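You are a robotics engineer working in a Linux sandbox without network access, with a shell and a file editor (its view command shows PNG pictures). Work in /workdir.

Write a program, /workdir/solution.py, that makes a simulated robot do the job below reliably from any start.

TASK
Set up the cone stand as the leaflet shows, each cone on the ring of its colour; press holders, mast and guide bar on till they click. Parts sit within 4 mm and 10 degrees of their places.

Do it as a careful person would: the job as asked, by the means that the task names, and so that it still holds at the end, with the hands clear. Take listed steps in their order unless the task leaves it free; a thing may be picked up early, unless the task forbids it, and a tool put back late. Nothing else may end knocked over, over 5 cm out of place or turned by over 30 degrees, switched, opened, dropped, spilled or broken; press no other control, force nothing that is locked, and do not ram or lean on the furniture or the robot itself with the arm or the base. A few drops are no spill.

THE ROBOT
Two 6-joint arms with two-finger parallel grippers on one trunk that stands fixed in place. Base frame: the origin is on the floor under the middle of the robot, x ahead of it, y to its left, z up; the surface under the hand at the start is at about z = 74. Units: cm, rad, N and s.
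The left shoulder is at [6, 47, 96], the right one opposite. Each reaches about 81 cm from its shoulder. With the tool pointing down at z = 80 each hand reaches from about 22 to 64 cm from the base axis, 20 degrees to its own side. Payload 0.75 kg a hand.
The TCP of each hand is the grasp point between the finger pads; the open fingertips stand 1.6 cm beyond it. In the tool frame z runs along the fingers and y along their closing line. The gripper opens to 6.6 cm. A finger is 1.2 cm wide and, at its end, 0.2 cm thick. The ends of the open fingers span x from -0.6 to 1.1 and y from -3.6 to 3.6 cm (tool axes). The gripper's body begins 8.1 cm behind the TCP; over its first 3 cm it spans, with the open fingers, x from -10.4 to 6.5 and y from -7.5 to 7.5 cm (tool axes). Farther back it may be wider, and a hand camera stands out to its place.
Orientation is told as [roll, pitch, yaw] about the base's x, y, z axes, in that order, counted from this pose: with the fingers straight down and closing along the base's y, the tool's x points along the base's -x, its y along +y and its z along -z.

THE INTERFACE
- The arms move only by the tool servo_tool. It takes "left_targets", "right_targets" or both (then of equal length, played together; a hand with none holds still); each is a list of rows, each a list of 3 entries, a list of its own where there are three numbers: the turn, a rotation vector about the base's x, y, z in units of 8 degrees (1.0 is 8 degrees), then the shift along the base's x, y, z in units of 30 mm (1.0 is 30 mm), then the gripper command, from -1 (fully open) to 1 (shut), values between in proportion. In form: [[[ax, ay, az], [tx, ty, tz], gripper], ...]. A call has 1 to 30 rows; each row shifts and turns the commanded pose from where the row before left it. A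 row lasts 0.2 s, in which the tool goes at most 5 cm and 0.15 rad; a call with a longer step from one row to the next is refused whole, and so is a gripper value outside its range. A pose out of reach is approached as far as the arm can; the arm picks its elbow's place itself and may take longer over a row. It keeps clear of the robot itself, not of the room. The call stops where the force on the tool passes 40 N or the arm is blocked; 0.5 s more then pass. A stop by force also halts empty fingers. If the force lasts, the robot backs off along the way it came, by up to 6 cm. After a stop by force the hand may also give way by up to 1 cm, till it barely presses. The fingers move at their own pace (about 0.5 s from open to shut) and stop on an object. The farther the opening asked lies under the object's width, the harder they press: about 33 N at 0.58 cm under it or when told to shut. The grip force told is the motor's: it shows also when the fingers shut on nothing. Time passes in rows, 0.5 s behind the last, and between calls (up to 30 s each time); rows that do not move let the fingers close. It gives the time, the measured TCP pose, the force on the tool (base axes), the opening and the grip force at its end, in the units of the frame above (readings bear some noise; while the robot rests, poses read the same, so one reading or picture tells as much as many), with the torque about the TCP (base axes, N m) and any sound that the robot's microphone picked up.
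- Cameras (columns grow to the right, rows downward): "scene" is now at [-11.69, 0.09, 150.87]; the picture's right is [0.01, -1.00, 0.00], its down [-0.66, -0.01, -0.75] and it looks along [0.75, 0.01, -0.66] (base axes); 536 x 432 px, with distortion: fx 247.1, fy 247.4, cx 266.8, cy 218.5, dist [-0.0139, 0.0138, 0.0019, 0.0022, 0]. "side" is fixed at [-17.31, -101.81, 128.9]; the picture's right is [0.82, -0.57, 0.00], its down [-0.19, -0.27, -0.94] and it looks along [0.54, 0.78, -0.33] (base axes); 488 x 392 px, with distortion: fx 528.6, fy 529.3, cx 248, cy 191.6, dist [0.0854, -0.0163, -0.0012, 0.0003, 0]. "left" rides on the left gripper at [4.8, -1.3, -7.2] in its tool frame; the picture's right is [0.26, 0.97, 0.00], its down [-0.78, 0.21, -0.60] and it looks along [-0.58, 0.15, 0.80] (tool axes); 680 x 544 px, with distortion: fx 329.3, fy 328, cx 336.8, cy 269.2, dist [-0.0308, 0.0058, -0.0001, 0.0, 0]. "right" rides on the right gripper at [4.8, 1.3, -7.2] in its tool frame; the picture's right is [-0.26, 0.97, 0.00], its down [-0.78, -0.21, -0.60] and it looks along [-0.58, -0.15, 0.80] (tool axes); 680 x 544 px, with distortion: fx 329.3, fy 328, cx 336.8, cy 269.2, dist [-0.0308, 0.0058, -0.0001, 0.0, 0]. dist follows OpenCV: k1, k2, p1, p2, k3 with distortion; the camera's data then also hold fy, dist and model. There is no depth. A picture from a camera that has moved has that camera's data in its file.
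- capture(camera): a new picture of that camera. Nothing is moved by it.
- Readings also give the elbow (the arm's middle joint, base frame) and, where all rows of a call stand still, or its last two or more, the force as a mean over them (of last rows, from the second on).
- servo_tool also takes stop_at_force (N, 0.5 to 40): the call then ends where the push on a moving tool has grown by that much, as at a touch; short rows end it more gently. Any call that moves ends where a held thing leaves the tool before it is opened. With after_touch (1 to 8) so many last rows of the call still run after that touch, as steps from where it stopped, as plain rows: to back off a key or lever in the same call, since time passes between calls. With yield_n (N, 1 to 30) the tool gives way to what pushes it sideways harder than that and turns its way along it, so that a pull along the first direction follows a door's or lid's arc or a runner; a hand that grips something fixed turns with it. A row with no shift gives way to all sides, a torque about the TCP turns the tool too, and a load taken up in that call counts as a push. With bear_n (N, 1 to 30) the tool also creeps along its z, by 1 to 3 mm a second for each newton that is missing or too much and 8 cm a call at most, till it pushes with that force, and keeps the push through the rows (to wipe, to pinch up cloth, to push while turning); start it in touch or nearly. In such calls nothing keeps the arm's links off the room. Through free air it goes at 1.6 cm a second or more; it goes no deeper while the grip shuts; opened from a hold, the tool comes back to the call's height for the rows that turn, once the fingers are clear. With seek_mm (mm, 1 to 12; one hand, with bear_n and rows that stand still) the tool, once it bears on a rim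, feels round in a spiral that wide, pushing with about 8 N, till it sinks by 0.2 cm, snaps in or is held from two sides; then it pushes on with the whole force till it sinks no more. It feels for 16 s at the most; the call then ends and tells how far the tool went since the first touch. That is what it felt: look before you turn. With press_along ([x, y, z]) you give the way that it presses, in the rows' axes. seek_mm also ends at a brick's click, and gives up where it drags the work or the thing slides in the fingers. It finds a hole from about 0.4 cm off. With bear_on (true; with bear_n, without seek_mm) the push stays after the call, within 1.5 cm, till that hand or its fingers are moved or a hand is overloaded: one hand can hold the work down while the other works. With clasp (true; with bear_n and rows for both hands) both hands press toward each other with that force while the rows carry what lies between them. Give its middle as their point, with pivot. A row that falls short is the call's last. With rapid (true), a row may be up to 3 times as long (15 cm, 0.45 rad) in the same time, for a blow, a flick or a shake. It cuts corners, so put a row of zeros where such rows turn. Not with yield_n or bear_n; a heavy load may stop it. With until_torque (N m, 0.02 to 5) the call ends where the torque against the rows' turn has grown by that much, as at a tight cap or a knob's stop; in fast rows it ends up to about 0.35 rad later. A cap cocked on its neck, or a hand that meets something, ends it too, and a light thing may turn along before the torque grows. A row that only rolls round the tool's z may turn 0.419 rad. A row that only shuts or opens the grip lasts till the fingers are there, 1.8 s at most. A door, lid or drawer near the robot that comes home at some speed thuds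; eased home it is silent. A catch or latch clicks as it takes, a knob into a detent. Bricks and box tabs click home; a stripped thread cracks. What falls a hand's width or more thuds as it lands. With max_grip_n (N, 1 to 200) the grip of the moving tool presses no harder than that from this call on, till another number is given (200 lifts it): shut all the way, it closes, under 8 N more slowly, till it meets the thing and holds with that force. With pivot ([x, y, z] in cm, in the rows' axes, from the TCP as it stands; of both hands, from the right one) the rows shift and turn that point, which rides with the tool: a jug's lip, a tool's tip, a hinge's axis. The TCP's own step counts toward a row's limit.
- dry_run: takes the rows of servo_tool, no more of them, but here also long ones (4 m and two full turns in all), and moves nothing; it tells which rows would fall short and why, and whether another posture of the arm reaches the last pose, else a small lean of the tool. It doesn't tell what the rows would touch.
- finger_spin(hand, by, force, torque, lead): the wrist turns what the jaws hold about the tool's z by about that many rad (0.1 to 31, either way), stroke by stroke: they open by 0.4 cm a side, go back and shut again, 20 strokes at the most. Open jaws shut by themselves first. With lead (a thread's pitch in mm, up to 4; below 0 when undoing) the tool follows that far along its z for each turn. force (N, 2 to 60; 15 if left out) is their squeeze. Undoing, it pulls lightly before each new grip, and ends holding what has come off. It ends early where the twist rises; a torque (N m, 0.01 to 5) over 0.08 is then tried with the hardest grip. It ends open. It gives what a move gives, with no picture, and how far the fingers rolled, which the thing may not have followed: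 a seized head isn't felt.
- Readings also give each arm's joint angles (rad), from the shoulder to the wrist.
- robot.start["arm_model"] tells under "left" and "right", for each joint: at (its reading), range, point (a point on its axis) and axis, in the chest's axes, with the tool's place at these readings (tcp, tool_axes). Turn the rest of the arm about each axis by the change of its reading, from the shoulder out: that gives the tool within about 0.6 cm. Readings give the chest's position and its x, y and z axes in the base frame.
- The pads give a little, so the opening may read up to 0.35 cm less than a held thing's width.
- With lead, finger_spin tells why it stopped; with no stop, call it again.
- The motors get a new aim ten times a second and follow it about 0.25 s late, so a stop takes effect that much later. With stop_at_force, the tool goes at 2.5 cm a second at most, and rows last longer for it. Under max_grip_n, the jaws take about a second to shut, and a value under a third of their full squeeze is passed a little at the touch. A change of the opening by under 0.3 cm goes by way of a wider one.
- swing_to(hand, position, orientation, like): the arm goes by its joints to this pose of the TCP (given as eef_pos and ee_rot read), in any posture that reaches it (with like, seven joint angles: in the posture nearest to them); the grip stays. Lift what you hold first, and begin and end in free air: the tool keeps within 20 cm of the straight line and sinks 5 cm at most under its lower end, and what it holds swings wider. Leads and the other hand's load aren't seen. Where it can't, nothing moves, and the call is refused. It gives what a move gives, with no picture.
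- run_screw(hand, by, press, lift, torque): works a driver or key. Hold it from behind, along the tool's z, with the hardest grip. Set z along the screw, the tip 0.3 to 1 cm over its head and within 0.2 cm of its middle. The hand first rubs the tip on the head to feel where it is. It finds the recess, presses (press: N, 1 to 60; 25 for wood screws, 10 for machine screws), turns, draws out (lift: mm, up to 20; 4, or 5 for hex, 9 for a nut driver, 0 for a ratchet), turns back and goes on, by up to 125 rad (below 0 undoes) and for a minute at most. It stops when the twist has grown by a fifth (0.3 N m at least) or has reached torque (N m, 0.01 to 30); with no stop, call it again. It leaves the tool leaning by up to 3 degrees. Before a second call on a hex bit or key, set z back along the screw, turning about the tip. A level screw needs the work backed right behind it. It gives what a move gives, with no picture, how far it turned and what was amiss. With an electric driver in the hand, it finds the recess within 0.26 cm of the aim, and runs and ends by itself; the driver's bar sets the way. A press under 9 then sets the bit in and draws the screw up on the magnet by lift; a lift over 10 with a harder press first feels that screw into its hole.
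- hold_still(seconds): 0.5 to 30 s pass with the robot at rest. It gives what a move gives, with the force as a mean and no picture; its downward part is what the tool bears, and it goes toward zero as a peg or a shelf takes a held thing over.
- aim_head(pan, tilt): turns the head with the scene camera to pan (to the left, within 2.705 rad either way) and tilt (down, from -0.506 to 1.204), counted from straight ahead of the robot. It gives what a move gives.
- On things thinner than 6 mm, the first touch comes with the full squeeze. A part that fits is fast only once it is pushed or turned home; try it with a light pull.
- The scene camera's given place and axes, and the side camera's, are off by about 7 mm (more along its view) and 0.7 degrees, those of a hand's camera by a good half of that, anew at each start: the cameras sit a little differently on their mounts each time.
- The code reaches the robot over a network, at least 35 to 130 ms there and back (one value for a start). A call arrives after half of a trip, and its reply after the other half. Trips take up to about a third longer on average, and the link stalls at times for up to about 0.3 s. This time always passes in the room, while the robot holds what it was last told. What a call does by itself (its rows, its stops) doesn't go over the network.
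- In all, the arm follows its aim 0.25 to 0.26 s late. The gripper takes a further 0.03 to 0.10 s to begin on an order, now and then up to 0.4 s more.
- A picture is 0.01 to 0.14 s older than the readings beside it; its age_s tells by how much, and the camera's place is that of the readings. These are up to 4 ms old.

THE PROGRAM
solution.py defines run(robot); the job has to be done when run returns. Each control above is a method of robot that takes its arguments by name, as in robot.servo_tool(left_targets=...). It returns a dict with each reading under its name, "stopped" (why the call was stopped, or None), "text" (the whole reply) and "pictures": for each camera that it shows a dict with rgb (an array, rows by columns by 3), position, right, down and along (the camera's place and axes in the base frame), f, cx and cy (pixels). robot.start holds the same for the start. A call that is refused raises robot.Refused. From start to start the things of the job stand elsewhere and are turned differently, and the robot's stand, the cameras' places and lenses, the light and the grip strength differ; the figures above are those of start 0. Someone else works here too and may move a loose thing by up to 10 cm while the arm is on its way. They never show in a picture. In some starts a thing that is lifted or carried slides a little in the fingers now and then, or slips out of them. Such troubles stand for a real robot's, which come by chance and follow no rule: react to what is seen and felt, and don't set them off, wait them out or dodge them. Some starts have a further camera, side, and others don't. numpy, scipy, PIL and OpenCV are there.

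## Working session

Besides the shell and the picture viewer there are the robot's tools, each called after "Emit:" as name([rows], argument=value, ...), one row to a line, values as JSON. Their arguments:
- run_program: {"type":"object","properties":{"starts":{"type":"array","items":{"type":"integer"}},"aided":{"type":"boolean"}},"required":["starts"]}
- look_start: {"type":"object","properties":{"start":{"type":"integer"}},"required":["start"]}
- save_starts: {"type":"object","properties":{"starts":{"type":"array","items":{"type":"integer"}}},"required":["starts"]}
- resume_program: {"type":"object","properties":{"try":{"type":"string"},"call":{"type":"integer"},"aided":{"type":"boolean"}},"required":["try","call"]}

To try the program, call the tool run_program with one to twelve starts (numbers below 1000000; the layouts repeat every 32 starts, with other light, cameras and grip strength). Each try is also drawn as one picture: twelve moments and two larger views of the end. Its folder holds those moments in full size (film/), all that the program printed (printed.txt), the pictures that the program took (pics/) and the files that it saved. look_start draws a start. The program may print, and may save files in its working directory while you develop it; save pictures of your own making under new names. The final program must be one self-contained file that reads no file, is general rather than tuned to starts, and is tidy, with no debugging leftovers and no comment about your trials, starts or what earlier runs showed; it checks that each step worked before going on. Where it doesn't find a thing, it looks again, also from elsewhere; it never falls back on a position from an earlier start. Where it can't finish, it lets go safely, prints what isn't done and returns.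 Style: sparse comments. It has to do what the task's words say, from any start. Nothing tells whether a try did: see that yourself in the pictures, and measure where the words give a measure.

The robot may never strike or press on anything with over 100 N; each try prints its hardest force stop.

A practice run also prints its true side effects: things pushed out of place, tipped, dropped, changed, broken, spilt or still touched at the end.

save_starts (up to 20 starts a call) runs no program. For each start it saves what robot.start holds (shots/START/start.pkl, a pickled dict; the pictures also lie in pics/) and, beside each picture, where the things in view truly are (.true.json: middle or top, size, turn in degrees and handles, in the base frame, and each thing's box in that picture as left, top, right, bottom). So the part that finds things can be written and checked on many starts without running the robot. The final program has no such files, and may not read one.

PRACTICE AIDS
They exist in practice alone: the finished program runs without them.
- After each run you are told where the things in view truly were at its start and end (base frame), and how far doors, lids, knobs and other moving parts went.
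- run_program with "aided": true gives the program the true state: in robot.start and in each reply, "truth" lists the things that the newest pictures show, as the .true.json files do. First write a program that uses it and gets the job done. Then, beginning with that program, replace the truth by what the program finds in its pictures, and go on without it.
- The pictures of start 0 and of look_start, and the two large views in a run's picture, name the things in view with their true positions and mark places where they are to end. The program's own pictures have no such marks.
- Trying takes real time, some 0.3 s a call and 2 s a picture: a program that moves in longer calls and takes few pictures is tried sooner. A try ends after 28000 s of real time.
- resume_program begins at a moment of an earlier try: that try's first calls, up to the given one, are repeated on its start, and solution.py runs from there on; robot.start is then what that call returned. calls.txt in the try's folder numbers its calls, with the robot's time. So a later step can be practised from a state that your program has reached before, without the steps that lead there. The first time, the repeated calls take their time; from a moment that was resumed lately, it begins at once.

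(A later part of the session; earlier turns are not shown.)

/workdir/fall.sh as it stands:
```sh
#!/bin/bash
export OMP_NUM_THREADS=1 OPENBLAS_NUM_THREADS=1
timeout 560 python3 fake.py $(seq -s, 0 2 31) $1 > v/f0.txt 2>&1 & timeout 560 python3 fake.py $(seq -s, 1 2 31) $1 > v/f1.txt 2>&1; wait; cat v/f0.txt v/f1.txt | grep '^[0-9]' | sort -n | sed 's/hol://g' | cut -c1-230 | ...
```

```bash
cd /workdir && cat rep.py xlib.py skip.py f1.py fake.py
```

```text
# replays logged looks
from fake import *
def rig_at(L,i,n=0,prev=True):
    l=L[i]; j=Job(Fake(n)); s=L[i-1] if prev else l
    j.errors.x=s['x'].copy(); j.errors.cov=s['cov'].copy(); j.room.board=l['board']; j.room.leaflet=l['leaflet']; j.base_touched=True
    for a,(q,gap,T,m) in zip(j.arms,l['arms']): a.q=q; a.gap=gap; a.mount=m
    arm=getattr(j,l['cam']); 
    if prev and np.abs(arm.q-s['arms'][arm.side>0][0]).max()>.12: j.errors.moved_far(arm)
    for p,T in zip(j.parts,l['parts']):
        if T is None: continue
        loc=inv(l['B'])@T; p.put(T); p.blur(.2,2)
        if p.kind.round and abs(loc[0,3])<.3 and abs(loc[2,3])<.5 and min(abs(loc[1,3]-y) for y in PIN_Y.values())<.3 and loc[2,2]>.9999: p.bearer=j.errors; p.local=loc; p.fitted=True
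    v=logview(l); v.T=arm.tool()@arm.mount
    return j,arm,v


import pickle, time, traceback, builtins
np.set_printoptions(precision=2,suppress=True,linewidth=170)
LOG=[]; T0=time.time(); SPENT={}; TXT=[]
def say(*a): TXT.append(' '.join(map(str,a)))
def print(*a): say(*a); builtins.print(*a)
class Spy:
    def __init__(s,r): s._r=r; s.start=r.start; s.Refused=r.Refused; s.last=r.start.get('truth') or []; s.cap=None; s.n=0; s.clock=0; s.fmax=0; s.F={}; s.resets={'left':0,'right':0}; s.cmd={h:pose(r.start[h+'_eef_pos'],Rotation.from_euler('xyz',r.start[h+'_ee_rot']).as_matrix()@np.diag([-1.,1,-1])) for h in s.resets}
    def __getattr__(s,n):
        f=getattr(s._r,n)
        def g(**k):
            t=time.time(); rep=f(**k); s.last=rep.get('truth') or s.last; s.n+=1; SPENT[n]=SPENT.get(n,0)+time.time()-t; s.clock=rep.get('clock',s.clock)
            if n=='capture': s.cap=rep
            for h in s.cmd:
                for rv,tv,_ in k.get(h+'_targets',()): s.cmd[h]=nudge(s.cmd[h],np.r_[np.array(tv)*3,np.array(rv)*8*DEG])
                if h+'_targets' in k and (rep.get('stopped') or any('out of reach' in key for key in rep)): s.resets[h]+=1
            for h in ('left','right'):
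                if h+'_contact_force' in rep: s.F[h]=rep[h+'_contact_force']; s.fmax=max(s.fmax,np.linalg.norm(rep[h+'_contact_force']))
            if rep.get('heard') or rep.get('stopped'): say('    >> heard',rep.get('heard'),'stopped',rep.get('stopped'))
            if any('out of reach' in key for key in rep): say('    >> out of reach')
            return rep
        return g
def tr(rig,name,near=None):
    c=[t for t in rig.robot.last if name in t['name']]
    if not c: return None
    t=c[0] if near is None else min(c,key=lambda t:np.linalg.norm(np.array(t['centre'])-near))
    return t['centre'],t['tilt'],t['yaw']
def trp(rig,part):
    if not part.known: return 'unknown'
    n,m={HOLDER_KIND:('holder',2.1),CONE_KIND:('overlock',5.3),MAST_KIND:('mast',12.6),BAR_KIND:('bar',.85)}[part.kind]
    c=apply(part.T,[0,0,m]); t=tr(rig,n,c); b=tr(rig,'stand base'); tilt=round(np.degrees(angle(part.T[:3,2],EZ)))
    if not t: return f'est {c} tilt {tilt}'
    s=f'true {t[0]} tilt {t[1]}/{tilt} err {c-t[0]}'
    return s+(f' base {b[0][:2]} {b[2]} err {rig.errors.x[:2]-b[0][:2]}' if b else '')
def short(p): return p.name.split()[1][:3]
def snap(self,arm,v,cam):
    LOG.append(dict(cam=cam,pic=dict(self.robot.cap['pictures'][cam]),T=v.T,gain=v.gain,tool=arm and arm.tool(),gap=arm and arm.gap,truth=self.robot.last,B=self.errors.frame(),
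        parts=[p.T if p.known else None for p in self.parts],arms=[(a.q,a.gap,a.tool(),a.mount) for a in self.arms],x=self.errors.x.copy(),cov=self.errors.cov.copy(),board=self.room.board,leaflet=self.room.leaflet,call=self.robot.n))
_look=Rig.look; _measure=Rig.measure; _search_model=search_model; FITS=[]
def search_model(*a):
    f=_search_model(*a); FITS.append(f); return f
def measure(self,part,view,arm,*doubts):
    FITS.clear(); r=_measure(self,part,view,arm,*doubts)
    if part.fitted and FITS: say("        seated",short(part),r,[round(f.support,2) for f in FITS],trp(self,part))
    if r is not None:
        f=max(FITS,key=lambda f:f.support); self.told.append(f"{short(part)}{'+' if r else '-' if part.known else ' LOST'}{f.support:.2f}"[:-3].replace('0.','')+f'{f.support:.2f}'[1:])
    return r
def look(self,arm,*wanted):
    W=arm.tool(); t0=time.process_time(); self.told=[]; before=[(p.T if p.known else None,p.cov) for p in self.parts]; v=_look(self,arm,*wanted); m=between(W,arm.tool())
    say('  look',len(LOG),arm.name,'base',v.base,np.linalg.norm(m[:3]).round(2),np.degrees(np.linalg.norm(m[3:])).round(1),' '.join(self.told),f'{time.process_time()-t0:.1f}s')
    for p in self.parts:
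        if p in wanted or p.bearer in self.arms: say('       ',short(p),trp(self,p))
    snap(self,arm,v,arm.name); LOG[-1]['before']=before
    return v
Rig.look=look; Rig.measure=measure
_overview=Rig.overview
def overview(self,*a):
    v=_overview(self,*a); say('  look',len(LOG),'scene'); snap(self,None,v,'scene'); return v
Rig.overview=overview
_identify=Rig.identify
def identify(self,view,arm):
    old=[p for p in self.parts if p.known]; _identify(self,view,arm)
    for p in self.parts:
        if p.known and p not in old: say('      new',short(p),trp(self,p).split(' base')[0])
Rig.identify=identify
def trace(cls,name,after=None):
    f=getattr(cls,name)
    def g(self,*a,**k):
        d=' '.join(x.name for x in a if hasattr(x,'name'))
        if not after: say(f'[{self.robot.n} t{self.robot.clock:.0f} r{time.time()-T0:.0f}] {name} {d}')
        try: r=f(self,*a,**k)
        except Trouble: raise
        except Exception:
            if name=='step': say(traceback.format_exc(limit=-3))
            raise
        if after:
            s=after(self,r,*a)
            if s: say(f'    {name} {d}:',s)
        return r
    setattr(cls,name,g)
def held(s,r,arm,*a):
    near=arm.load and arm.load.seat is not None and np.linalg.norm(s.offset(arm.load))<7
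    return f"F {s.robot.F[arm.name]} gap {arm.gap}"+(f' off {s.offset(arm.load)} '+(trp(s,arm.load) if s.robot.last else '') if near else '')
for n in ('take','hand_over','insert','set_down','search','find_base','inspect','review','finish'): trace(Job,n)
for n in ('slide','lower','press'): trace(Job,n,held)
trace(Job,'step',lambda s,r:'')
trace(Job,'choose_grip',lambda s,r,p:r and f'{r[0]:.2f} {r[1].name} pinch {apply(r[2],PINCH)} z {r[2][:3,2]} toolz {(p.T@r[2])[:3,2]}')
STATES=[]; _step=Job.step; AK=('aim','play','sag','drive_cov','opening','gain','mount'); PK=('local','cov','seat','fitted','mishaps'); JK=('head_error','head_gain','base_touched','base_lost')
def step(j):
    ix=lambda p:None if p is None else j.parts.index(p); B=[None,j.left,j.right,j.errors]
    STATES.append(copy.deepcopy(dict(call=j.robot.n,x=j.errors.x,cov=j.errors.cov,arms=[({k:getattr(a,k) for k in AK},ix(a.load)) for a in j.arms],parts=[({k:getattr(p,k) for k in PK},B.index(p.bearer)) for p in j.parts],
        room=(j.room.board,j.room.leaflet,j.room.unsure),job={k:getattr(j,k) for k in JK},current=ix(j.current),offered=[ix(p) for p in j.offered])))
    return _step(j)
Job.step=step
def restore(j,s):
    px=lambda i:None if i is None else j.parts[i]; B=[None,j.left,j.right,j.errors]
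    j.errors.x,j.errors.cov=s['x'],s['cov']; j.room.board,j.room.leaflet,j.room.unsure=s['room']; vars(j).update(s['job']); j.current=px(s['current']); j.offered={px(i) for i in s['offered']}
    for a,(d,l) in zip(j.arms,s['arms']): vars(a).update(d); a.load=px(l)
    for p,(d,b) in zip(j.parts,s['parts']): vars(p).update(d); p.bearer=B[b]
RESUME=None; PATIENCE=2; MOVES=[]; _ld=Arm.learn_drive; _push=Arm.push
def learn_drive(a,miss,way):
    MOVES.append(dict(side=a.side,call=a.robot.n,q=a.q.copy(),miss=miss,way=way,sag=a.sag,play=a.play,aim=a.aim.copy(),load=a.load and a.load.name,cmd=a.robot.cmd[a.name].copy(),resets=a.robot.resets[a.name],J=a.jacobian(a.tool()[:3,3]))); _ld(a,miss,way)
def push(a,q,force,point):
    z=a.tool()[:3,3]; r=_push(a,q,force,point); say(f'    push {force}: F {a.robot.F[a.name]} moved {a.tool()[:3,3]-z}'); return r
Arm.learn_drive=learn_drive; Arm.push=push
_init=Job.__init__
def init(j,robot):
    _init(j,robot)
    if RESUME:
        restore(j,pickle.loads(RESUME)); j.calibrate=lambda arm:None; robot.n=pickle.loads(RESUME)['call']
Job.__init__=init
_run=run
def run(robot):
    spy=Spy(robot)
    try: _run(spy)
    finally:
        for l in LOG: l['pic']['rgb']=cv2.imencode('.png',np.asarray(l['pic']['rgb']))[1]
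        pickle.dump(LOG,open('log.pkl','wb')); pickle.dump(STATES,open('states.pkl','wb')); pickle.dump(MOVES,open('moves.pkl','wb')); print(f'sim {spy.clock:.0f} real {time.time()-T0:.0f} cpu {time.process_time():.0f} looks {len(LOG)} fmax {spy.fmax:.0f}'); open('trace.txt','w').write('\n'.join(TXT)+'\n')

# dev: mast and bar only, with phantom cones as obstacles
_i2=Job.__init__; _ob=Room.obstacles
def init2(j,robot): _i2(j,robot); j.stages=j.stages[2:]; j.review=lambda:True
def obstacles(s,without=()): return _ob(s,without)+([(CONE_KIND.solids,s.errors.frame()@pose([0,y,.28])) for y in PIN_Y.values()] if s.board is not None else [])
Job.__init__=init2; Room.obstacles=obstacles
from rep import *
FLIP=pose([0,0,2.44],about(1,np.pi))
for run,wrong in (('022_start15',1),('022_start29',0),('022_start4',0),('021_start0',0),('021_start14',0)):
    L=log(run)
    for i,l in enumerate(L):
        if l['tool'] is None or l['parts'][9] is None or (wrong and i>25): continue
        j,arm,v=rig_at(L,i,0,False); p=j.bar; others=j.around(p,arm); T=p.T@FLIP if wrong else p.T
        if len(outline(v,BAR,T,others)[0])<60: continue
        out=[]
        for S in (T,T@FLIP):
            cov=moved_cov(np.linalg.inv(spread(.3,4)),-S[:3,:3]@[0,0,1.2])
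            f=fit_model(v,BAR,S,np.linalg.inv(cov),others,(7,4,2,2)); 
            X,N,K=outline(v,BAR,f.T,others); off,q=find_edges(v,BAR,K,v.project(apply(f.T,X)),N,2); ok=(q>.15)&(np.abs(off)<1.2)
            out.append((f.support,f.count,ok[K==0].sum(),(K==0).sum(),ok[K==1].sum(),(K==1).sum()))
        a,b=out
        print(run[4:],i,f'd{v.depth(p.middle):.0f} true {a[0]:.2f} n{a[1]} hub {a[2]}/{a[3]} hole {a[4]}/{a[5]} | flip {b[0]:.2f} n{b[1]} hub {b[2]}/{b[3]} hole {b[4]}/{b[5]}', '  <<<' if b[0]>a[0] else '')
# kinematic stand-in: checks the planning and the job's logic on all layouts
from dev import *
import types, traceback, warnings; warnings.simplefilter("ignore")
LEAF={0:(17,2,-1),4:(14.5,-1.1,-2),6:(18.1,.4,-9),11:(16,6.3,7),14:(17.4,-1.7,8),17:(13.4,-10.8,5),28:(14.1,-1.4,2),29:(13.1,-.2,0),8:(17.5,3,-10),24:(15,-4.5,6),31:(15.5,-10.6,-1),27:(15.5,.3,4),13:(17.5,-1.9,6),2:(16,0,0)}
def truth_poses(n,seed):
    T=things(n); rng=np.random.default_rng(n*10+seed)
    b=[t for t in T if t['name']=='stand base'][0]['centre']; B=pose([b[0],b[1],77.5]); board=pose([b[0]-5.5,b[1],75.3])
    out=[]
    for t in sorted([t for t in T if t['name']=='cone holder'],key=lambda t:-t['centre'][1]):
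        c=np.array(t['centre']); l=c-board[:3,3]; e=np.abs(l[:2])-[15,31]
        d=np.array([np.sign(l[0]),0,0]) if e[0]>e[1] else np.array([0,np.sign(l[1]),0])
        R=turn(np.cross(EZ,d)*t['tilt']*DEG); out.append(pose(c-R@[0,0,2.1],R))
    C=sorted([t for t in T if t['name']=='overlock cone'],key=lambda t:-t['centre'][1]); assert len(C)==4 and len(out)==4,(n,len(C),len(out))
    if seed%2: C=[C[1],C[0],C[3],C[2]]
    for t in (C[2],C[0],C[3],C[1]):
        R=max((about(2,(t['yaw']+s)*DEG)@about(1,t['tilt']*DEG) for s in (-90,90)),key=lambda R:(R[:2,2]@((t['centre']-board[:3,3])[:2]/[15**2,31**2]))*(1 if seed<2 else rng.normal())); out.append(pose(np.array(t['centre'])-R@[0,0,5.3],R))
    t=[t for t in T if t['name']=='stand mast'][0]; R=about(0,np.pi/2); out.append(pose(np.array(t['centre'])-R@[0,0,12.6],R))
    t=[t for t in T if t['name']=='guide bar'][0]; R=about(2,(t['yaw']+90)*DEG)@about(1,t['tilt']*DEG); out.append(pose(np.array(t['centre'])-R@[0,0,.85],R))
    lf=[t for t in T if 'cone' in t['name'] and t['size'][0]>35 and 'board' not in t['name']]
    x,y,a=LEAF.get(n,(15,0,0)); leaf=pose([b[0]+x,b[1]+y,74],about(2,a*DEG)@about(1,LEAFLET_LEAN))
    if lf:
        R=about(2,(lf[0]['yaw']+90)*DEG); leaf=pose(np.r_[lf[0]['centre'][:2],74]-9.65*R[:,0],R@about(1,LEAFLET_LEAN))
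    return B,board,leaf,out
class Fake:
    Refused=Exception
    def __init__(s,n): s.start=start(n); s.state=dict(s.start); s.rows=0; s.worst=(9,''); s.tag=''
    def servo_tool(s,**k):
        job=s.job; name='left' if 'left_targets' in k else 'right'; arm=getattr(job,name); st=s.state; rows=k[name+'_targets']
        T=s.cmd[name]; qs=[]
        for r,t,g in rows:
            T=nudge(T,np.r_[np.array(t)*3,np.array(r)*8*DEG]); qs.append(inverse(arm.side,T))
        s.cmd[name]=T; s.rows+=len(rows)+3; q=qs[-1]; W=shifted(T,arm.shoulder); gap=3.3*(1-g)
        if gap<.1:
            for p in job.parts:
                if p is arm.load or p.known and min(x.distance(apply(inv(p.T),apply(W,PINCH))) for x in p.kind.solids)<.8: gap={HOLDER_KIND:3.4,CONE_KIND:4.3,MAST_KIND:.9,BAR_KIND:1.2}[p.kind]
        st.update({name+'_eef_pos':W[:3,3],name+'_ee_rot':Rotation.from_matrix(W[:3,:3]@np.diag([-1.,1,-1])).as_euler('xyz'),name+'_joint angles':np.insert(q,2,0),name+'_finger_gap':gap,'stopped':None,'heard':None})
        load=arm.load; room=job.room; u=room.unsure; room.unsure=False
        P,rad=arm.balls(np.array(qs),gap); hb=hand_balls(arm.side,gap); rad[:len(hb)]=hb[:,3]
        near=[p for p in job.parts if p.known and (p is load or p.bearer is arm.other or gap>.1 and arm.opening==0 and p is job.current)]
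        c=(distances(room.bodies(near),P,rad+3)-rad).min(); o=room.standing(arm.other); c2=apart(P,rad,*o).min()+.5
        room.unsure=u
        if min(c,c2)<s.worst[0]: s.worst=(round(float(min(c,c2)),2),s.tag+(' arm' if c2<c else ''))
        return dict(st)
class FakeJob(Job):
    def __init__(s,n,seed):
        r=Fake(n); super().__init__(r); r.job=s; s.truth=truth_poses(n,seed); r.cmd={}; s.notes=[]
        for a in s.arms:
            v=View(r.start['pictures'][a.name]); a.mount=inv(a.told)@v.read; a.q=PARKED.copy(); a.aim=a.q.copy(); r.cmd[a.name]=forward(a.side,a.q)[0]; a.play=0*a.play; a.sag=0*a.sag; SAG_BY_LEVER[:]=0; a.learn_drive=lambda *x:0
            W=shifted(r.cmd[a.name],a.shoulder)
            r.state.update({a.name+'_eef_pos':W[:3,3],a.name+'_ee_rot':Rotation.from_matrix(W[:3,:3]@np.diag([-1.,1,-1])).as_euler('xyz'),a.name+'_joint angles':np.insert(a.q,2,0)})
    def calibrate(s,a): pass
    def find_base(s):
        B,s.room.board,s.room.leaflet,_=s.truth; s.errors.place_base(B,0,0)
    def search(s,needed):
        for p,T in zip(s.parts,s.truth[3]):
            if not p.known: p.put(T); p.blur(.3,3)
        s.room.unsure=False
    def identify(s,*a): pass
    def review(s): return True
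    def press(s,arm,part,eye):
        s.slide(arm,s.raised(part,0))
        if part.kind.clicks: arm.heard.append('snap')
    def measure(s,*a): return True
    def look(s,arm,*w): return types.SimpleNamespace(base=True,found={p:True for p in s.parts})
    def choose_grip(s,part):
        r=super().choose_grip(part); nm=part.name.split()[1][:3]
        s.notes.append(f'{nm}:{r[1].name[0].upper()}{r[0]:.1f}' if r else nm+':NONE'); return r
    def enter(s,arm,part):
        if part.kind is BAR_KIND or part.kind is MAST_KIND:
            g=inv(part.local); s.notes.append(f"[{apply(g,PINCH)[1+(part.kind is MAST_KIND)]:.0f}{'x' if abs(g[2,1])>.9 else ''},{np.degrees(angle(g[:3,2],-EZ)):.0f},e{arm.ease(arm.solve(s.raised(part,1))):.1f}]")
        return super().enter(arm,part)
def tagged(name,note=None):
    f=getattr(Job,name)
    def g(s,*a,**k):
        old=s.robot.tag; s.robot.tag=name+' '+' '.join(x.name for x in a if hasattr(x,'name'))
        try:
            r=f(s,*a,**k)
            if note and r is not False: s.notes.append(note)
            return r
        except Trouble: raise
        except Exception: traceback.print_exc(limit=-3); sys.exit(1)
        finally: s.robot.tag=old
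    setattr(FakeJob,name,g)
tagged('take');tagged('insert');tagged('hand_over','HAND');tagged('set_down','DOWN');tagged('watch');tagged('park');tagged('step')
if __name__=='__main__':
    ns=[int(a) for a in sys.argv[1].split(',')] if len(sys.argv)>1 and sys.argv[1]!='all' else range(32); seed=int(sys.argv[2]) if len(sys.argv)>2 else 0
    for n in ns:
        t0=time.process_time(); j=FakeJob(n,seed); import dev; dev.print=lambda *a,**k: j.notes.append('!'+str(a[-1]).replace(' ','_')); j.work(); j.finish()
        print(n,j.truth[0][:2,3],'OK  ' if all(p.fitted for p in j.parts) else 'FAIL',' '.join(j.notes),'|',j.robot.worst,f'sim {j.robot.rows*.2:.0f} cpu {time.process_time()-t0:.0f}',flush=True)
```

```bash
cd /workdir && cat src/f_plan.py src/c_parts.py && cat dev.py && grep -n "hub_shown\|UPSIDE_DOWN" src/*.py
```

```text
# ---------------------------------------------------------------- choosing grips and viewpoints

BACK = 7.0
PARKED = np.array([0.0, -0.35, 1.75, 0.0, 1.5, 0.0])


def backed(T, d):
    return T @ pose(-d * EZ)


def best_first(scores, count):
    """Indices of the highest finite scores."""
    order = np.argsort(-scores, axis=None)[:count]
    return [np.unravel_index(i, scores.shape) for i in order if np.isfinite(scores.flat[i])]


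def rate_stops(room, arm, tools, gap, bodies, lift, back=BACK, slack=0.0):
    """Scores tool poses that the open hand comes to, or leaves, along its fingers; it must also reach lift higher."""
    shape, tools = tools.shape[:-2], tools.reshape(-1, 4, 4)
    stops = arm.solve(np.array([backed(tools, k * back) for k in (0, 0.3, 0.65, 1)] + [shifted(tools, lift * EZ)]))
    ease = arm.ease(stops).min(0) + slack
    good = np.flatnonzero((ease > 0) & (np.abs(stops - stops[0]).max((0, 2)) < 0.7))
    clear = np.full(len(tools), 1.0)
    for q, wanted in zip(stops, (0, 0.1, 0.25, 0.4)):
        if len(good):
            clear[good] = np.minimum(clear[good], room.clearance(arm, q[good], gap, bodies) - wanted + 1.5 * slack)
            good = good[clear[good] > 0]
    scores = np.full(len(tools), -np.inf)
    scores[good] = np.sqrt(ease[good]) + 2 * np.sqrt(clear[good]) - 0.1 * np.abs(stops[0, good, 3])
    return scores.reshape(shape)


def rate_picks(room, arm, part):
    """Scores, by grip and turn, for taking a part from where it lies."""
    kind = part.kind
    tools = part.T @ kind.turns @ (kind.grips @ pose(-0.4 * ~kind.firm[:, None] * EZ))[:, None]
    scores = rate_stops(room, arm, tools, kind.wide, room.bodies(), 4.5)
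    if scores.max() < 0.7:
        scores = rate_stops(room, arm, tools, kind.wide, room.bodies(), 4.5, slack=0.2) - 2
    return scores + kind.likings[:, None] / 2


def rate_seats(room, arm, part, seat, more=()):
    """Scores, by grip and turn, for lowering a part into a seat and letting go of it."""
    kind = part.kind
    bodies = room.bodies([part]) + [(kind.solids, seat), *more]
    scores = rate_stops(room, arm, seat @ kind.turns @ kind.grips[:, None], kind.narrow, bodies, kind.entry + 2.2, 4.5)
    return scores + np.where(kind.firm, kind.likings / 2, -np.inf)[:, None]


def best_turn(room, arm, part, seat):
    """The turn in which the part, as it is held now, goes best into the seat; None if in none."""
    kind = part.kind
    tools = seat @ kind.turns @ inv(part.local)
    for slack in (0, 0.2):
        scores = rate_stops(room, arm, tools, kind.narrow, room.bodies([part]), kind.entry + 2.2, 4.5, slack)
        if np.isfinite(scores).any():
            return kind.turns[scores.argmax()]
    return None


def plan_handover(room, giver, part, held, wishes):
    """Where to hold a part out and how the other hand takes it: (score, giver's joints, grip, turn), or None.

    held is the giver's grip, wishes are scores for the taker's grips."""
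    kind, taker = part.kind, giver.other
    turns = np.arange(0, len(kind.turns), 1 + kind.round)
    pairs = np.array([(g, t) for g, in best_first(wishes, 600 // len(turns)) for t in turns]).reshape(-1, 2)
    if not len(pairs):
        return None
    grips = kind.turns[pairs[:, 1]] @ kind.grips[pairs[:, 0]]
    mine, theirs = (hand_balls(arm.side, kind.wide) for arm in (giver, taker))
    gaps = np.min([apart(apply(backed(grips, d), theirs[:, :3]), theirs[:, 3] + theirs[:, 4],
                         apply(held, mine[:, :3]), mine[:, 3] + mine[:, 4]) for d in (0, 3)], 0)
    own = np.min([distances([(kind.solids, pose())], apply(backed(grips, d), theirs[:, :3]), 9) - theirs[:, 3] - theirs[:, 4]
                  for d in (0, 3)], (0, 2))
    worth = np.where((gaps > 0.5) & (own > 0.1), wishes[pairs[:, 0]] + np.minimum(gaps, 2.5) / 2, -np.inf)
    chosen = [i for i, in best_first(worth, 60)]
    if not chosen:
        return None
    pairs, grips, worth = pairs[chosen], grips[chosen], worth[chosen]

    base = room.errors.frame()[:3, 3]
    spots = np.c_[room.random.uniform(max(base[0] - 21, 27), base[0] - 3, 2500), room.random.uniform(-14, 14, 2500),
                  room.random.uniform(90, 106, 2500)]
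    R = Rotation.from_quat(room.random.normal(size=(2500, 4))).as_matrix()
    stations = pose(spots - R @ kind.middle, R)
    q = giver.solve(stations @ held)
    ease = np.minimum(giver.ease(q), giver.ease(giver.solve(backed(stations @ held, 5))))
    stations, q, ease, spots = (a[ease > 0.3] for a in (stations, q, ease, spots))
    if not len(q):
        return None
    bodies = room.bodies([part])
    clear = room.clearance(giver, q, kind.wide, bodies, held, kind.shell)
    tools = stations[:, None] @ grips
    taking = np.minimum(taker.ease(taker.solve(tools)), taker.ease(taker.solve(backed(tools, BACK))))
    scores = worth + taking + (ease - spots[:, 2] / 20 + 4.5 - 0.15 * np.abs(q[:, 3]))[:, None]
    for s, g in best_first(np.where((taking > 0.3) & (clear > 2.2)[:, None], scores, -np.inf), 40):
        there = room.standing(giver, q[s])
        stops = taker.solve(np.array([backed(tools[s, g], d) for d in (0, 3, BACK)]))
        arms = apart(*(a[:, -12:] if a.ndim > 1 else a[-12:] for a in taker.balls(stops, kind.wide)), *there)
        if np.ptp(stops, axis=0).max() < 0.7 and arms.min() > 1.5 \
                and room.clearance(taker, stops, kind.wide, bodies).min() > 2:
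            return scores[s, g], q[s], pairs[g, 0], pairs[g, 1]
    return None


def plan_rests(room, arm, part, taker, lean):
    """Poses, best first, in which the held part can be put down in a free place, within the taker's reach."""
    kind, count = part.kind, 6000
    rests = np.array([R for R, _ in kind.rests if abs(R[2, 2]) > 0.99 or abs(R[2, 2]) < 0.3])
    upright = rests[:, 2, 2] > 0.99
    spin = room.random.integers(2, size=count) * np.pi if kind is BAR_KIND else room.random.uniform(0, 2 * np.pi, count)
    odds = np.where(upright, 1 / max(upright.sum(), 1), 0.5 / len(rests))
    R = rests[room.random.choice(len(rests), count, p=odds / odds.sum())] @ about(2, spin)
    R = Rotation.from_rotvec(lean * unit(room.random.normal(size=(count, 3)))).as_matrix() @ R
    T = pose(apply(room.board, room.random.uniform([-14, -42, 0], [14, 42, 0], (count, 3))) - R @ kind.middle, R)
    P = apply(T, np.concatenate([piece.points[::2] for piece in part.pieces]))
    T[:, 2, 3] += room.ground(P[:, 0]) - P[..., 2].min(1)
    T = T[arm.ease(arm.solve(T @ inv(part.local))) > 0.1][:700]
    if not len(T):
        return []
    P = apply(T, kind.shell[:, :3])
    level = np.ptp([room.ground(P + d) for d in ring(1.5, n=4)], axis=(0, 2)) == 0
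    free = distances(room.obstacles([part]), P, 5).min(1)
    scores = rate_stops(room, arm, T @ inv(part.local), kind.narrow, room.bodies([part]), 4, 4.5)
    far = np.maximum(np.linalg.norm(P.mean(1) - taker.shoulder, axis=1) - 58, 0)
    scores = np.where(level & (free > 2), scores + free / 3 + 2 * T[:, 2, 2] - far / 4, -np.inf)
    return [T[i] for i, in best_first(scores, 14)]


def plan_view(room, arm, points, distance, along, insist=1.0, later=None):
    """Joints from which the hand camera sees the points, from about that far and along about that direction.

    later are joints that the other arm will go to meanwhile."""
    target, eye = points.mean(0), arm.mount[:3, 3]
    sight = arm.mount[:3, :3] @ unit(np.array([0, -0.3, 1]))
    heading, tilt, roll, scale = (a.ravel() for a in np.meshgrid(
        np.arange(0, 360, 15), np.arange(0, 91, 15), (0, 60, -60, 120, -120, 180), (0.85, 1, 1.25, 1.6)))
    R = about(2, heading * DEG) @ about(1, np.pi - tilt * DEG) @ about(2, roll * DEG)
    tools = pose(target - (R @ (eye + (distance * scale)[:, None] * sight)[..., None])[..., 0], R)
    q = arm.solve(tools)
    scores = np.minimum(arm.ease(q), 0.6) + 2 * insist * (R @ sight) @ unit(along) - 2 * np.abs(np.log(scale))
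    scores = np.where(arm.ease(q) > 0.1, scores - 0.08 * np.abs(q - arm.q).sum(1), -np.inf)
    chosen = [i for i, in best_first(scores, 500)]
    if not chosen:
        return None
    tools, q, scores = tools[chosen], q[chosen], scores[chosen]
    other = room.standing(arm.other)
    clear = np.minimum(room.clearance(arm, q, arm.span, room.bodies(wary=later is None), other=other),
                       room.clearance(arm, q, arm.span, [], other=room.standing(arm.other, later)))
    if clear.max() < 1.5:
        return None
    tools, q, scores = (a[clear >= min(clear.max(), 2.2)] for a in (tools, q, scores))
    local, eyes = apply(inv(tools), points), apply(tools, [eye])
    C = apply(inv(arm.mount), local)
    seen = (np.abs(C[..., :2]) < C[..., 2:] * [0.9, 0.7]).all(-1)
    for piece in finger_model(arm.span)[1]:
        seen &= ~piece.hides(eye, local.reshape(-1, 3), 0.2).reshape(seen.shape)
    rays = points[:, None] + unit(eyes - points)[:, :, None] * np.r_[1.8:8:1.0, 8.5:0.8 * distance:1.5][:, None]
    seen &= distances(room.bodies(), rays, 0.5).min(-1) > 0.05
    seen &= apart(rays.reshape(seen.size, -1, 3), 0, other[0], other[1] - 0.3).reshape(seen.shape) > 0
    return q[np.argmax(scores + 5 * seen.mean(1))]


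# ---------------------------------------------------------------- parts and the ways to grip them

PINCH = np.array([0.29, 0, 0.7])


class Kind:
    """A kind of part. Grips are tool poses in the part's frame, turns its symmetries, rests the ways it may lie."""

    def __init__(self, solids, shell, middle, width, length, turns, entry, openings, rests, pinches, clicks=True):
        self.solids, self.shell, self.middle = solids, shell, np.array(middle, float)
        self.width, self.length, self.entry, self.clicks = width, length, entry, clicks
        self.turns, self.round = pose(R=about(2, np.arange(turns) * 2 * np.pi / turns)), turns > 2
        self.wide, self.narrow = openings
        self.rests = [(about(2, heading * DEG) @ about(1, tilt * DEG) @ about(2, roll * DEG), liking)
                      for headings, tilt, roll, liking in rests for heading in headings]
        points, ways, closings, likings = (np.array(a * 2, float) for a in map(list, zip(*pinches)))
        closings[len(pinches):] *= -1
        likings[len(pinches):] -= 0.5 * self.round
        R = np.stack([np.cross(closings, ways), closings, ways], -1)
        self.grips, self.likings = pose(points - R @ PINCH, R), likings
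        self.firm = self.is_firm(self.grips)

    def is_firm(self, grip):
        """Whether the pads, and not just the tips, are on the part."""
        return np.min([s.distance(grip[..., :3, 3] + grip[..., :3, :3] @ PINCH) for s in self.solids], 0) < 0.25

    def differ(self, A, B):
        """The angle between two turns of the part, its symmetries aside."""
        if self.round:
            return angle(A[:, 2], B[:, 2])
        return min(np.linalg.norm(turn_of(A @ T[:3, :3] @ B.T)) for T in self.turns)


def round_pinch(height, slant, liking, heading=0, short=0.0):
    """A pinch on the axis, or so far short of it; slant (degrees) is the fingers' angle from straight down it."""
    R = about(2, heading * DEG)
    return height * EZ - short * R @ EX, R @ about(1, -slant * DEG) @ -EZ, R @ EY, liking


def mast_pinches():
    return [round_pinch(z, slant, -((z - 11) / 8) ** 2 - ((slant - 65) / 60) ** 2 - 3 * short, heading, short)
            for z in (9, 11.5, 14, 16.5, 19) for heading in range(0, 180, 15)
            for slants, short in (((35, 45, 55, 65, 75, 90, 110), 0), ((55, 70, 90), 0.5)) for slant in slants]


def bar_pinches():
    pinches = [([0, 0, 2.1], -EZ, EX, -3)]
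    for y in (0, 2.6, -2.6, 3.4, -3.4, 6.4, -6.4, 10.2, -10.2):
        for slant in range(-70, 71, 10):
            way, liking = about(0, slant * DEG) @ -EZ, -0.3 * abs(y) - abs(slant) / 200
            pinches += [([0, y, 1.25 if y else 1.1], way, EX, liking), ([0, y, 1.25 if y else 0.45], -way, EX, liking - 1)]
            if slant % 20 == 0:
                across = about(2, slant * DEG) @ EX
                pinches.append(([0, y, 1.25], across, EZ, liking - 2) if y else ([-0.3, 0, 0.85], across, EZ, liking - 1.5))
    return pinches


HOLDER_KIND = Kind(
    solids=[frustum(2.4, 2.4, 0, 0.28), frustum(1.93, 1.45, 0.28, 4.2)],
    shell=balls(np.r_[ring(2, 0.3, n=10), ring(1.3, 2.2, n=6), ring(1.1, 3.8, n=6)], 0.45),
    middle=[0, 0, 1.9], width=3.6, length=5.5, turns=24, entry=PIN_HEIGHT, openings=(5.8, 5.0),
    rests=[([0], 0, 0, 1), (range(0, 360, 45), 15, 0, 0.96), (range(0, 360, 30), 29, 0, 0.96),
           (range(0, 360, 20), 103.5, 0, 0.88), ([0], 180, 0, 0.85)],
    pinches=[round_pinch(2.2, slant, -((slant - 33) / 35) ** 2)
             for slant in (0, 15, 25, 35, 42, 49, 56, 65, 90, 115, 140, 170)])

CONE_KIND = Kind(
    solids=[frustum(2.35, 2.35, 0, 0.8), frustum(2.82, 1.92, 0.8, 9.9), frustum(1.15, 1.05, 9.9, 10.6)],
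    shell=balls(np.concatenate([ring(2.2 - 0.1 * z, z, n=9) for z in (0.6, 3, 5.5, 8, 10)]), 0.65),
    middle=[0, 0, 4.9], width=4.8, length=11, turns=24, entry=3.9, openings=(6.6, 6.2), clicks=False,
    rests=[([0], 0, 0, 1), (range(0, 360, 45), 16, 0, 0.92), (range(0, 360, 10), 95.7, 0, 0.98)],
    pinches=[round_pinch(z, slant, -((z - 6.3) / 3.5) ** 2 - ((slant - 50) / 70) ** 2)
             for z in (3.5, 5, 6.5, 8.3) for slant in (0, 20, 35, 45, 55, 65, 75, 85, 100, 112, 122, 131, 140)])

MAST_KIND = Kind(
    solids=[frustum(0.8, 0.8, 0, 3.7), frustum(0.5, 0.5, 3.7, MAST_LENGTH)],
    shell=balls(np.linspace(0.5, MAST_LENGTH - 0.5, 20)[:, None] * EZ, 0.7),
    middle=[0, 0, MAST_LENGTH / 2], width=1.2, length=MAST_LENGTH, turns=2, entry=FOOT_LENGTH, openings=(3.4, 3.0),
    rests=[(range(0, 360, 4), 90, 90, 1)], pinches=mast_pinches())

BAR_KIND = Kind(
    solids=[Solid(both(0.8), both(1.5), (0, 1.65)), Solid(both(0.65), both(13), (0.85, 1.65))],
    shell=np.r_[balls(np.linspace(-12.5, 12.5, 20)[:, None] * EY + 1.2 * EZ, 0.6), balls(block([0], both(0.8), [0.6]), 0.8)],
    middle=[0, 0, 1.2], width=1.4, length=26, turns=2, entry=TIP_LENGTH, openings=(3.6, 3.4),
    rests=[(range(0, 180, 5), 0, 0, 1), (range(0, 180, 5), 180, 0, 0.97), (range(0, 360, 5), 90, 0, 0.9)],
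    pinches=bar_pinches())


class Part:
    """A thing to be fitted. Its pose is kept in the frame of what bears it: a hand, the base or the room."""

    def __init__(self, name, kind, pieces, look):
        self.name, self.kind, self.pieces, self.look = name, kind, pieces, look
        self.bearer = self.local = self.cov = self.seat = self.viewer = None
        self.fitted, self.mishaps = False, 0

    @property
    def known(self):
        return self.local is not None

    @property
    def T(self):
        return self.local if self.bearer is None else self.bearer.frame() @ self.local

    @property
    def middle(self):
        return apply(self.T, self.kind.middle)

    @property
    def loose(self):
        return self.known and self.bearer is None

    def put(self, T, bearer=None):
        self.bearer, self.local = bearer, T if bearer is None else inv(bearer.frame()) @ T

    def blur(self, shift, twist):
        """Adds doubt (cm, degrees) about the middle; cov is that of the origin, in the part's own axes."""
        more = moved_cov(np.linalg.inv(spread(shift, twist)), -self.kind.middle)
        self.cov = more if self.cov is None else self.cov + more

    def forget(self):
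        self.bearer = self.local = self.cov = None
        self.fitted = False
import pickle, json, glob, sys, time
from mont import mont
for f in sorted(glob.glob('/workdir/src/*.py')): exec(compile(open(f).read(),f,'exec'))
np.set_printoptions(precision=2,suppress=True,linewidth=170)
def things(s):
    T={}
    for c in ['scene','left','right','side']:
        for t in json.load(open(f'/workdir/shots/{s}/pics/000_{c}.true.json'))['things']: T[(t['name'],tuple(t['centre']))]=t
    return list(T.values())
def start(s): return pickle.load(open(f'/workdir/shots/{s}/start.pkl','rb'))
def rdT(rd,h): return pose(rd[h+'_eef_pos'],Rotation.from_euler('xyz',rd[h+'_ee_rot']).as_matrix()@np.diag([-1.,1,-1]))
def show(view,models,z=1,box=None,gain=.7,others=(),flip=True):
    im=(255*(view.rgb[...,::-1].clip(0,255)/255.)**gain).astype(np.uint8)
    if box is not None and len(box)==3:
        c=view.project(np.array(box[0],float)); w,h=box[1:]; x0=int(np.clip(c[0]-w/2,0,view.width-w)); y0=int(np.clip(c[1]-h/2,0,view.height-h)); box=(x0,y0,x0+w,y0+h)
    x0,y0,x1,y1=box or (0,0,view.width,view.height)
    im=cv2.resize(im[y0:y1,x0:x1],None,fx=z,fy=z,interpolation=cv2.INTER_CUBIC)
    for pieces,T in models:
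        X,N,K=outline(view,pieces,T,others)
        if not len(X): continue
        uv=view.project(apply(T,X)); off,q=find_edges(view,pieces,K,uv,N,2)
        for u,o,qq in zip(uv,off,q):
            cv2.circle(im,tuple(np.round(((u-[x0,y0]+.5)*z-.5)*16).astype(int)),16,(0,255,0) if qq>.15 and abs(o)<1.2 else (255,0,255),-1,cv2.LINE_AA,4)
    return cv2.rotate(im,cv2.ROTATE_180) if flip else im
def logview(l):
    v=View(l['pic'],l.get('gain',1.))
    if l['tool'] is None: v.T=l['T']; return v
    v.T=inv(l['tool'])@l['T']; v.paint(v.blocked,finger_model(l['gap'])[1],np.eye(4)); v.blocked=cv2.dilate(v.blocked,np.ones((7,7))); v.T=l['T']; return v
MODELS=[HOLDER]*4+[cone_model(c) for c in COLOURS]+[MAST,BAR]
def logshow(l,z=1,box=None,gain=.65):
    return show(logview(l),[(BASE,l['B'])]+[(m,T) for m,T in zip(MODELS,l['parts']) if T is not None],z,box,gain,flip=l['tool'] is not None)
def log(run):
    L=pickle.load(open(glob.glob(f'/workdir/runs/{run}*/log.pkl')[0],'rb'))
    for l in L:
        if 'pic' in l and l['pic']['rgb'].ndim<3: l['pic']['rgb']=cv2.imdecode(l['pic']['rgb'],1)
    return L
src/c_models.py:99:UPSIDE_DOWN = pose([0, 0, 2.44], about(1, np.pi))
src/g_find.py:85:def hub_shown(view, T, others):
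src/h_job.py:120:        if part is self.bar and hub_shown(view, best.T, others) < 0.8:
src/h_job.py:121:            fit = refit(best.T @ UPSIDE_DOWN, 0.3, 8)
src/h_job.py:122:            if hub_shown(view, fit.T, others) > hub_shown(view, best.T, others) + 0.2 and fit.support > best.support - 0.05:
```

```bash
cd /workdir && time ./fall.sh 0 2>&1 | tail -34
```

```text
0 [58.   0.5] OK   L5.4 R5.2 L5.2 R5.1 red:R5.4 gre:L5.2 blu:L3.1 HAND yel:R2.8 HAND mas:L1.8 HAND [14,65,e0.9] gui:L1.1 HAND [-3x,90,e1.0] | (0.3, 'take left the guide bar') sim 513 cpu 13
1 [43.  -9.5] OK   L5.4 R5.4 L5.4 R5.4 gre:L5.4 red:R5.4 yel:R4.0 blu:L3.0 HAND mas:R2.5 [14,55,e1.0] gui:R4.5 [-0,10,e1.0] | (-0.12, 'insert right the guide bar') sim 465 cpu 19
2 [53.  -4.5] OK   L5.4 R5.4 R5.4 L5.2 gre:L5.4 red:R4.9 blu:L2.9 HAND yel:R2.1 HAND mas:R2.6 [14,55,e0.6] gui:R3.1 [-3,40,e0.6] | (0.28, 'take right the guide bar') sim 477 cpu 10
3 [48.   5.5] OK   R5.4 L5.4 L5.4 R5.4 red:R5.3 gre:L5.3 blu:L5.1 yel:R2.7 HAND mas:L2.9 [14,70,e1.0] gui:L3.6 [-3,30,e1.0] | (0.25, 'take left the guide bar') sim 451 cpu 12
4 [53.  -4.5] OK   R5.4 L5.4 R5.4 L5.3 gre:L5.4 red:R5.3 yel:L5.2 blu:L1.6 HAND mas:R2.6 [14,55,e0.6] gui:L0.9 [-10,50,e1.0] | (0.39, 'take right the mast') sim 445 cpu 10
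5 [48.   0.5] OK   R5.4 L5.4 L5.4 R5.4 yel:R5.0 blu:L5.1 red:R5.3 gre:L2.3 HAND mas:R2.7 [17,70,e0.9] gui:L4.1 [3,40,e1.0] | (0.37, 'take right the mast') sim 439 cpu 12
6 [58.   0.5] OK   R5.4 L5.4 L5.1 R5.1 red:R5.4 gre:L5.2 blu:L2.9 HAND yel:R3.1 HAND mas:L1.8 HAND [14,55,e0.9] gui:R0.9 HAND [3x,90,e1.0] | (0.28, 'take right the guide bar') sim 533 cpu 12
7 [53.   5.5] OK   L5.4 L5.4 R5.4 R5.2 blu:L5.2 gre:L5.2 red:R5.2 yel:R2.8 HAND mas:L2.4 HAND [16,55,e1.0] gui:L3.6 [3,40,e0.8] | (0.38, 'take left the mast') sim 467 cpu 12
8 [53.   5.5] OK   R5.4 L5.4 L5.4 R5.2 blu:L5.2 gre:L5.4 red:R5.2 yel:R-0.5 HAND mas:L2.4 HAND [16,55,e1.0] gui:L3.6 [3,40,e0.8] | (0.04, 'take right the yellow cone') sim 480 cpu 11
9 [53.  -9.5] OK   L5.3 R5.4 R5.4 R5.3 gre:L4.8 red:R5.3 yel:R5.1 blu:L3.3 HAND mas:R2.9 [14,55,e0.9] gui:R3.7 [-3,40,e1.0] | (0.27, 'take right the blue cone arm') sim 426 cpu 11
10 [48.  -9.5] OK   R5.4 L5.4 R5.4 R5.3 gre:L5.3 red:R5.4 yel:R5.3 blu:R5.3 mas:R2.8 [14,55,e1.0] gui:R4.3 [0,40,e1.0] | (-0.07, 'insert right the guide bar') sim 402 cpu 12
11 [58.  -4.5] OK   R5.4 L5.3 R4.7 L4.8 yel:R4.9 red:R4.8 gre:L4.7 blu:R5.1 mas:R1.9 HAND [17,55,e0.8] gui:R1.4 [6,60,e0.9] | (0.34, 'take right the mast') sim 458 cpu 11
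12 [53.  -4.5] OK   R5.4 L5.4 R5.4 L5.3 yel:R5.1 gre:L5.3 red:R5.1 blu:L3.1 HAND mas:R2.6 [14,55,e0.6] gui:R3.0 [3,40,e0.6] | (0.27, 'take right the blue cone arm') sim 457 cpu 10
13 [53.   5.5] OK   R5.4 L5.4 L5.4 R5.2 blu:L5.2 gre:L5.3 yel:L5.2 red:R1.6 HAND mas:L2.4 HAND [17,55,e1.0] gui:L3.4 [-3,40,e0.8] | (0.31, 'take left the guide bar') sim 481 cpu 9
14 [58.   5.5] OK   L5.4 L5.4 R5.0 R4.4 blu:L4.9 gre:L5.4 red:R4.6 yel:L5.2 mas:L1.9 HAND [16,55,e0.8] gui:L1.0 [10,50,e0.8] | (0.31, 'take left the guide bar') sim 447 cpu 13
15 [53.   0.5] OK   L5.4 R5.4 L5.4 R5.3 blu:L4.9 gre:L5.4 red:R5.3 yel:L4.9 mas:L2.0 HAND [16,65,e1.0] gui:R-9.7 DOWN gui:R2.3 [6,50,e1.0] | (-0.21, 'take right the guide bar') sim 484 cpu 14
16 [53.   0.5] OK   R5.4 L5.4 R5.4 L5.4 blu:L4.9 yel:R4.7 gre:L5.3 red:R5.2 mas:R2.0 HAND [17,45,e1.0] gui:L2.8 [6,50,e1.0] | (0.31, 'take left the guide bar') sim 442 cpu 10
17 [53.   0.5] OK   R5.4 R5.4 L5.4 L5.4 blu:L4.9 yel:R4.7 gre:L5.3 red:R5.3 mas:R2.0 HAND [16,45,e1.0] gui:L-9.0 DOWN gui:L2.3 [-6,50,e1.0] | (0.16, 'take left the guide bar') sim 462 cpu 12
18 [53.   5.5] OK   L5.4 L5.4 R5.4 R4.9 blu:L5.2 gre:L5.3 red:R5.2 yel:L5.0 mas:L2.3 HAND [16,55,e1.0] gui:L3.6 [3,40,e0.8] | (0.38, 'take left the mast') sim 425 cpu 11
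19 [53.   5.5] OK   L5.4 L5.4 R5.3 R4.1 blu:L5.2 gre:L5.3 red:R5.2 yel:L5.2 mas:L2.4 HAND [17,55,e1.0] gui:L3.6 [3,40,e0.8] | (0.38, 'take left the mast') sim 436 cpu 11
20 [48.   0.5] OK   L5.4 R5.4 L5.4 R5.4 blu:L5.1 gre:L5.4 red:R5.3 yel:L5.4 mas:R2.7 [17,70,e0.9] gui:R2.5 [-6,40,e1.0] | (0.26, 'take right the guide bar') sim 404 cpu 16
21 [58.   0.5] OK   R5.4 L5.4 R5.1 L5.1 red:R5.3 gre:L5.3 blu:R4.8 yel:R3.0 HAND mas:L1.8 HAND [14,65,e0.9] gui:L1.1 HAND [-3x,90,e1.0] | (0.27, 'take left the yellow cone arm') sim 538 cpu 13
22 [53.  -4.5] OK   R5.4 R5.4 L5.3 L5.3 yel:R5.1 red:R5.3 gre:L5.3 blu:L3.0 HAND mas:R2.6 [14,55,e0.6] gui:R3.4 [-3,40,e0.6] | (0.39, 'take right the mast') sim 425 cpu 14
23 [53.   5.5] OK   L5.4 R5.5 L5.3 L5.3 blu:L5.2 gre:L5.3 red:R5.2 yel:L5.2 mas:L2.4 HAND [17,55,e1.0] gui:L3.6 [3,40,e0.8] | (0.38, 'take left the mast') sim 449 cpu 11
24 [53.   5.5] OK   L5.4 R5.4 L5.4 R4.8 blu:L5.2 red:R5.0 gre:L1.5 HAND yel:R3.0 HAND mas:L2.3 HAND [16,55,e1.0] gui:L3.6 [3,40,e0.8] | (0.38, 'take left the mast') sim 485 cpu 16
25 [53.   0.5] OK   L5.4 R5.4 L5.4 R5.4 blu:L4.9 gre:L5.4 red:R5.3 yel:L4.9 mas:R2.1 HAND [17,45,e1.0] gui:L2.8 [6,50,e1.0] | (0.31, 'take left the guide bar') sim 444 cpu 11
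26 [53.  -4.5] OK   L5.4 R5.4 L5.2 R5.3 yel:R5.1 red:R5.3 gre:L5.3 blu:L3.0 HAND mas:R2.6 [14,55,e0.6] gui:R0.3 [-3,40,e0.6] | (-0.21, 'take right the guide bar') sim 430 cpu 11
27 [53.   5.5] OK   L5.4 L5.4 R5.4 R5.2 blu:L5.2 gre:L5.3 red:R5.0 yel:R2.0 HAND mas:L2.4 HAND [16,55,e1.0] gui:L3.6 [3,40,e0.8] | (0.38, 'take left the mast') sim 474 cpu 20
28 [53.  10.5] OK   R5.3 L5.4 L5.4 L5.4 red:R5.3 gre:L5.3 blu:L5.2 yel:R0.4 HAND mas:L3.0 [14,70,e1.0] gui:L-9.4 DOWN gui:L3.9 [3,40,e1.0] | (-0.07, 'take left the guide bar') sim 444 cpu 15
29 [53.   5.5] OK   L5.4 R5.4 L5.4 R5.2 blu:L5.2 red:R5.0 gre:L2.2 HAND yel:R-0.6 HAND mas:L2.4 HAND [17,55,e1.0] gui:R1.0 HAND [-6,50,e1.0] | (-0.09, 'take right the yellow cone') sim 547 cpu 18
30 [53.   5.5] OK   L5.4 R5.4 L5.4 R5.2 blu:L5.2 gre:L5.3 red:R5.2 yel:R3.0 HAND mas:L2.4 HAND [17,65,e0.9] gui:L3.6 [3,40,e0.8] | (0.38, 'take left the mast') sim 482 cpu 27
31 [48.   5.5] OK   L5.4 R5.4 L5.4 R5.4 red:R5.3 yel:R4.5 gre:L5.3 blu:L2.6 HAND mas:L2.9 [14,70,e1.0] gui:L4.2 [0,40,e1.0] | (-0.06, 'insert left the guide bar') sim 439 cpu 17
real	3m34.245s
user	7m0.547s
sys	0m2.518s
```

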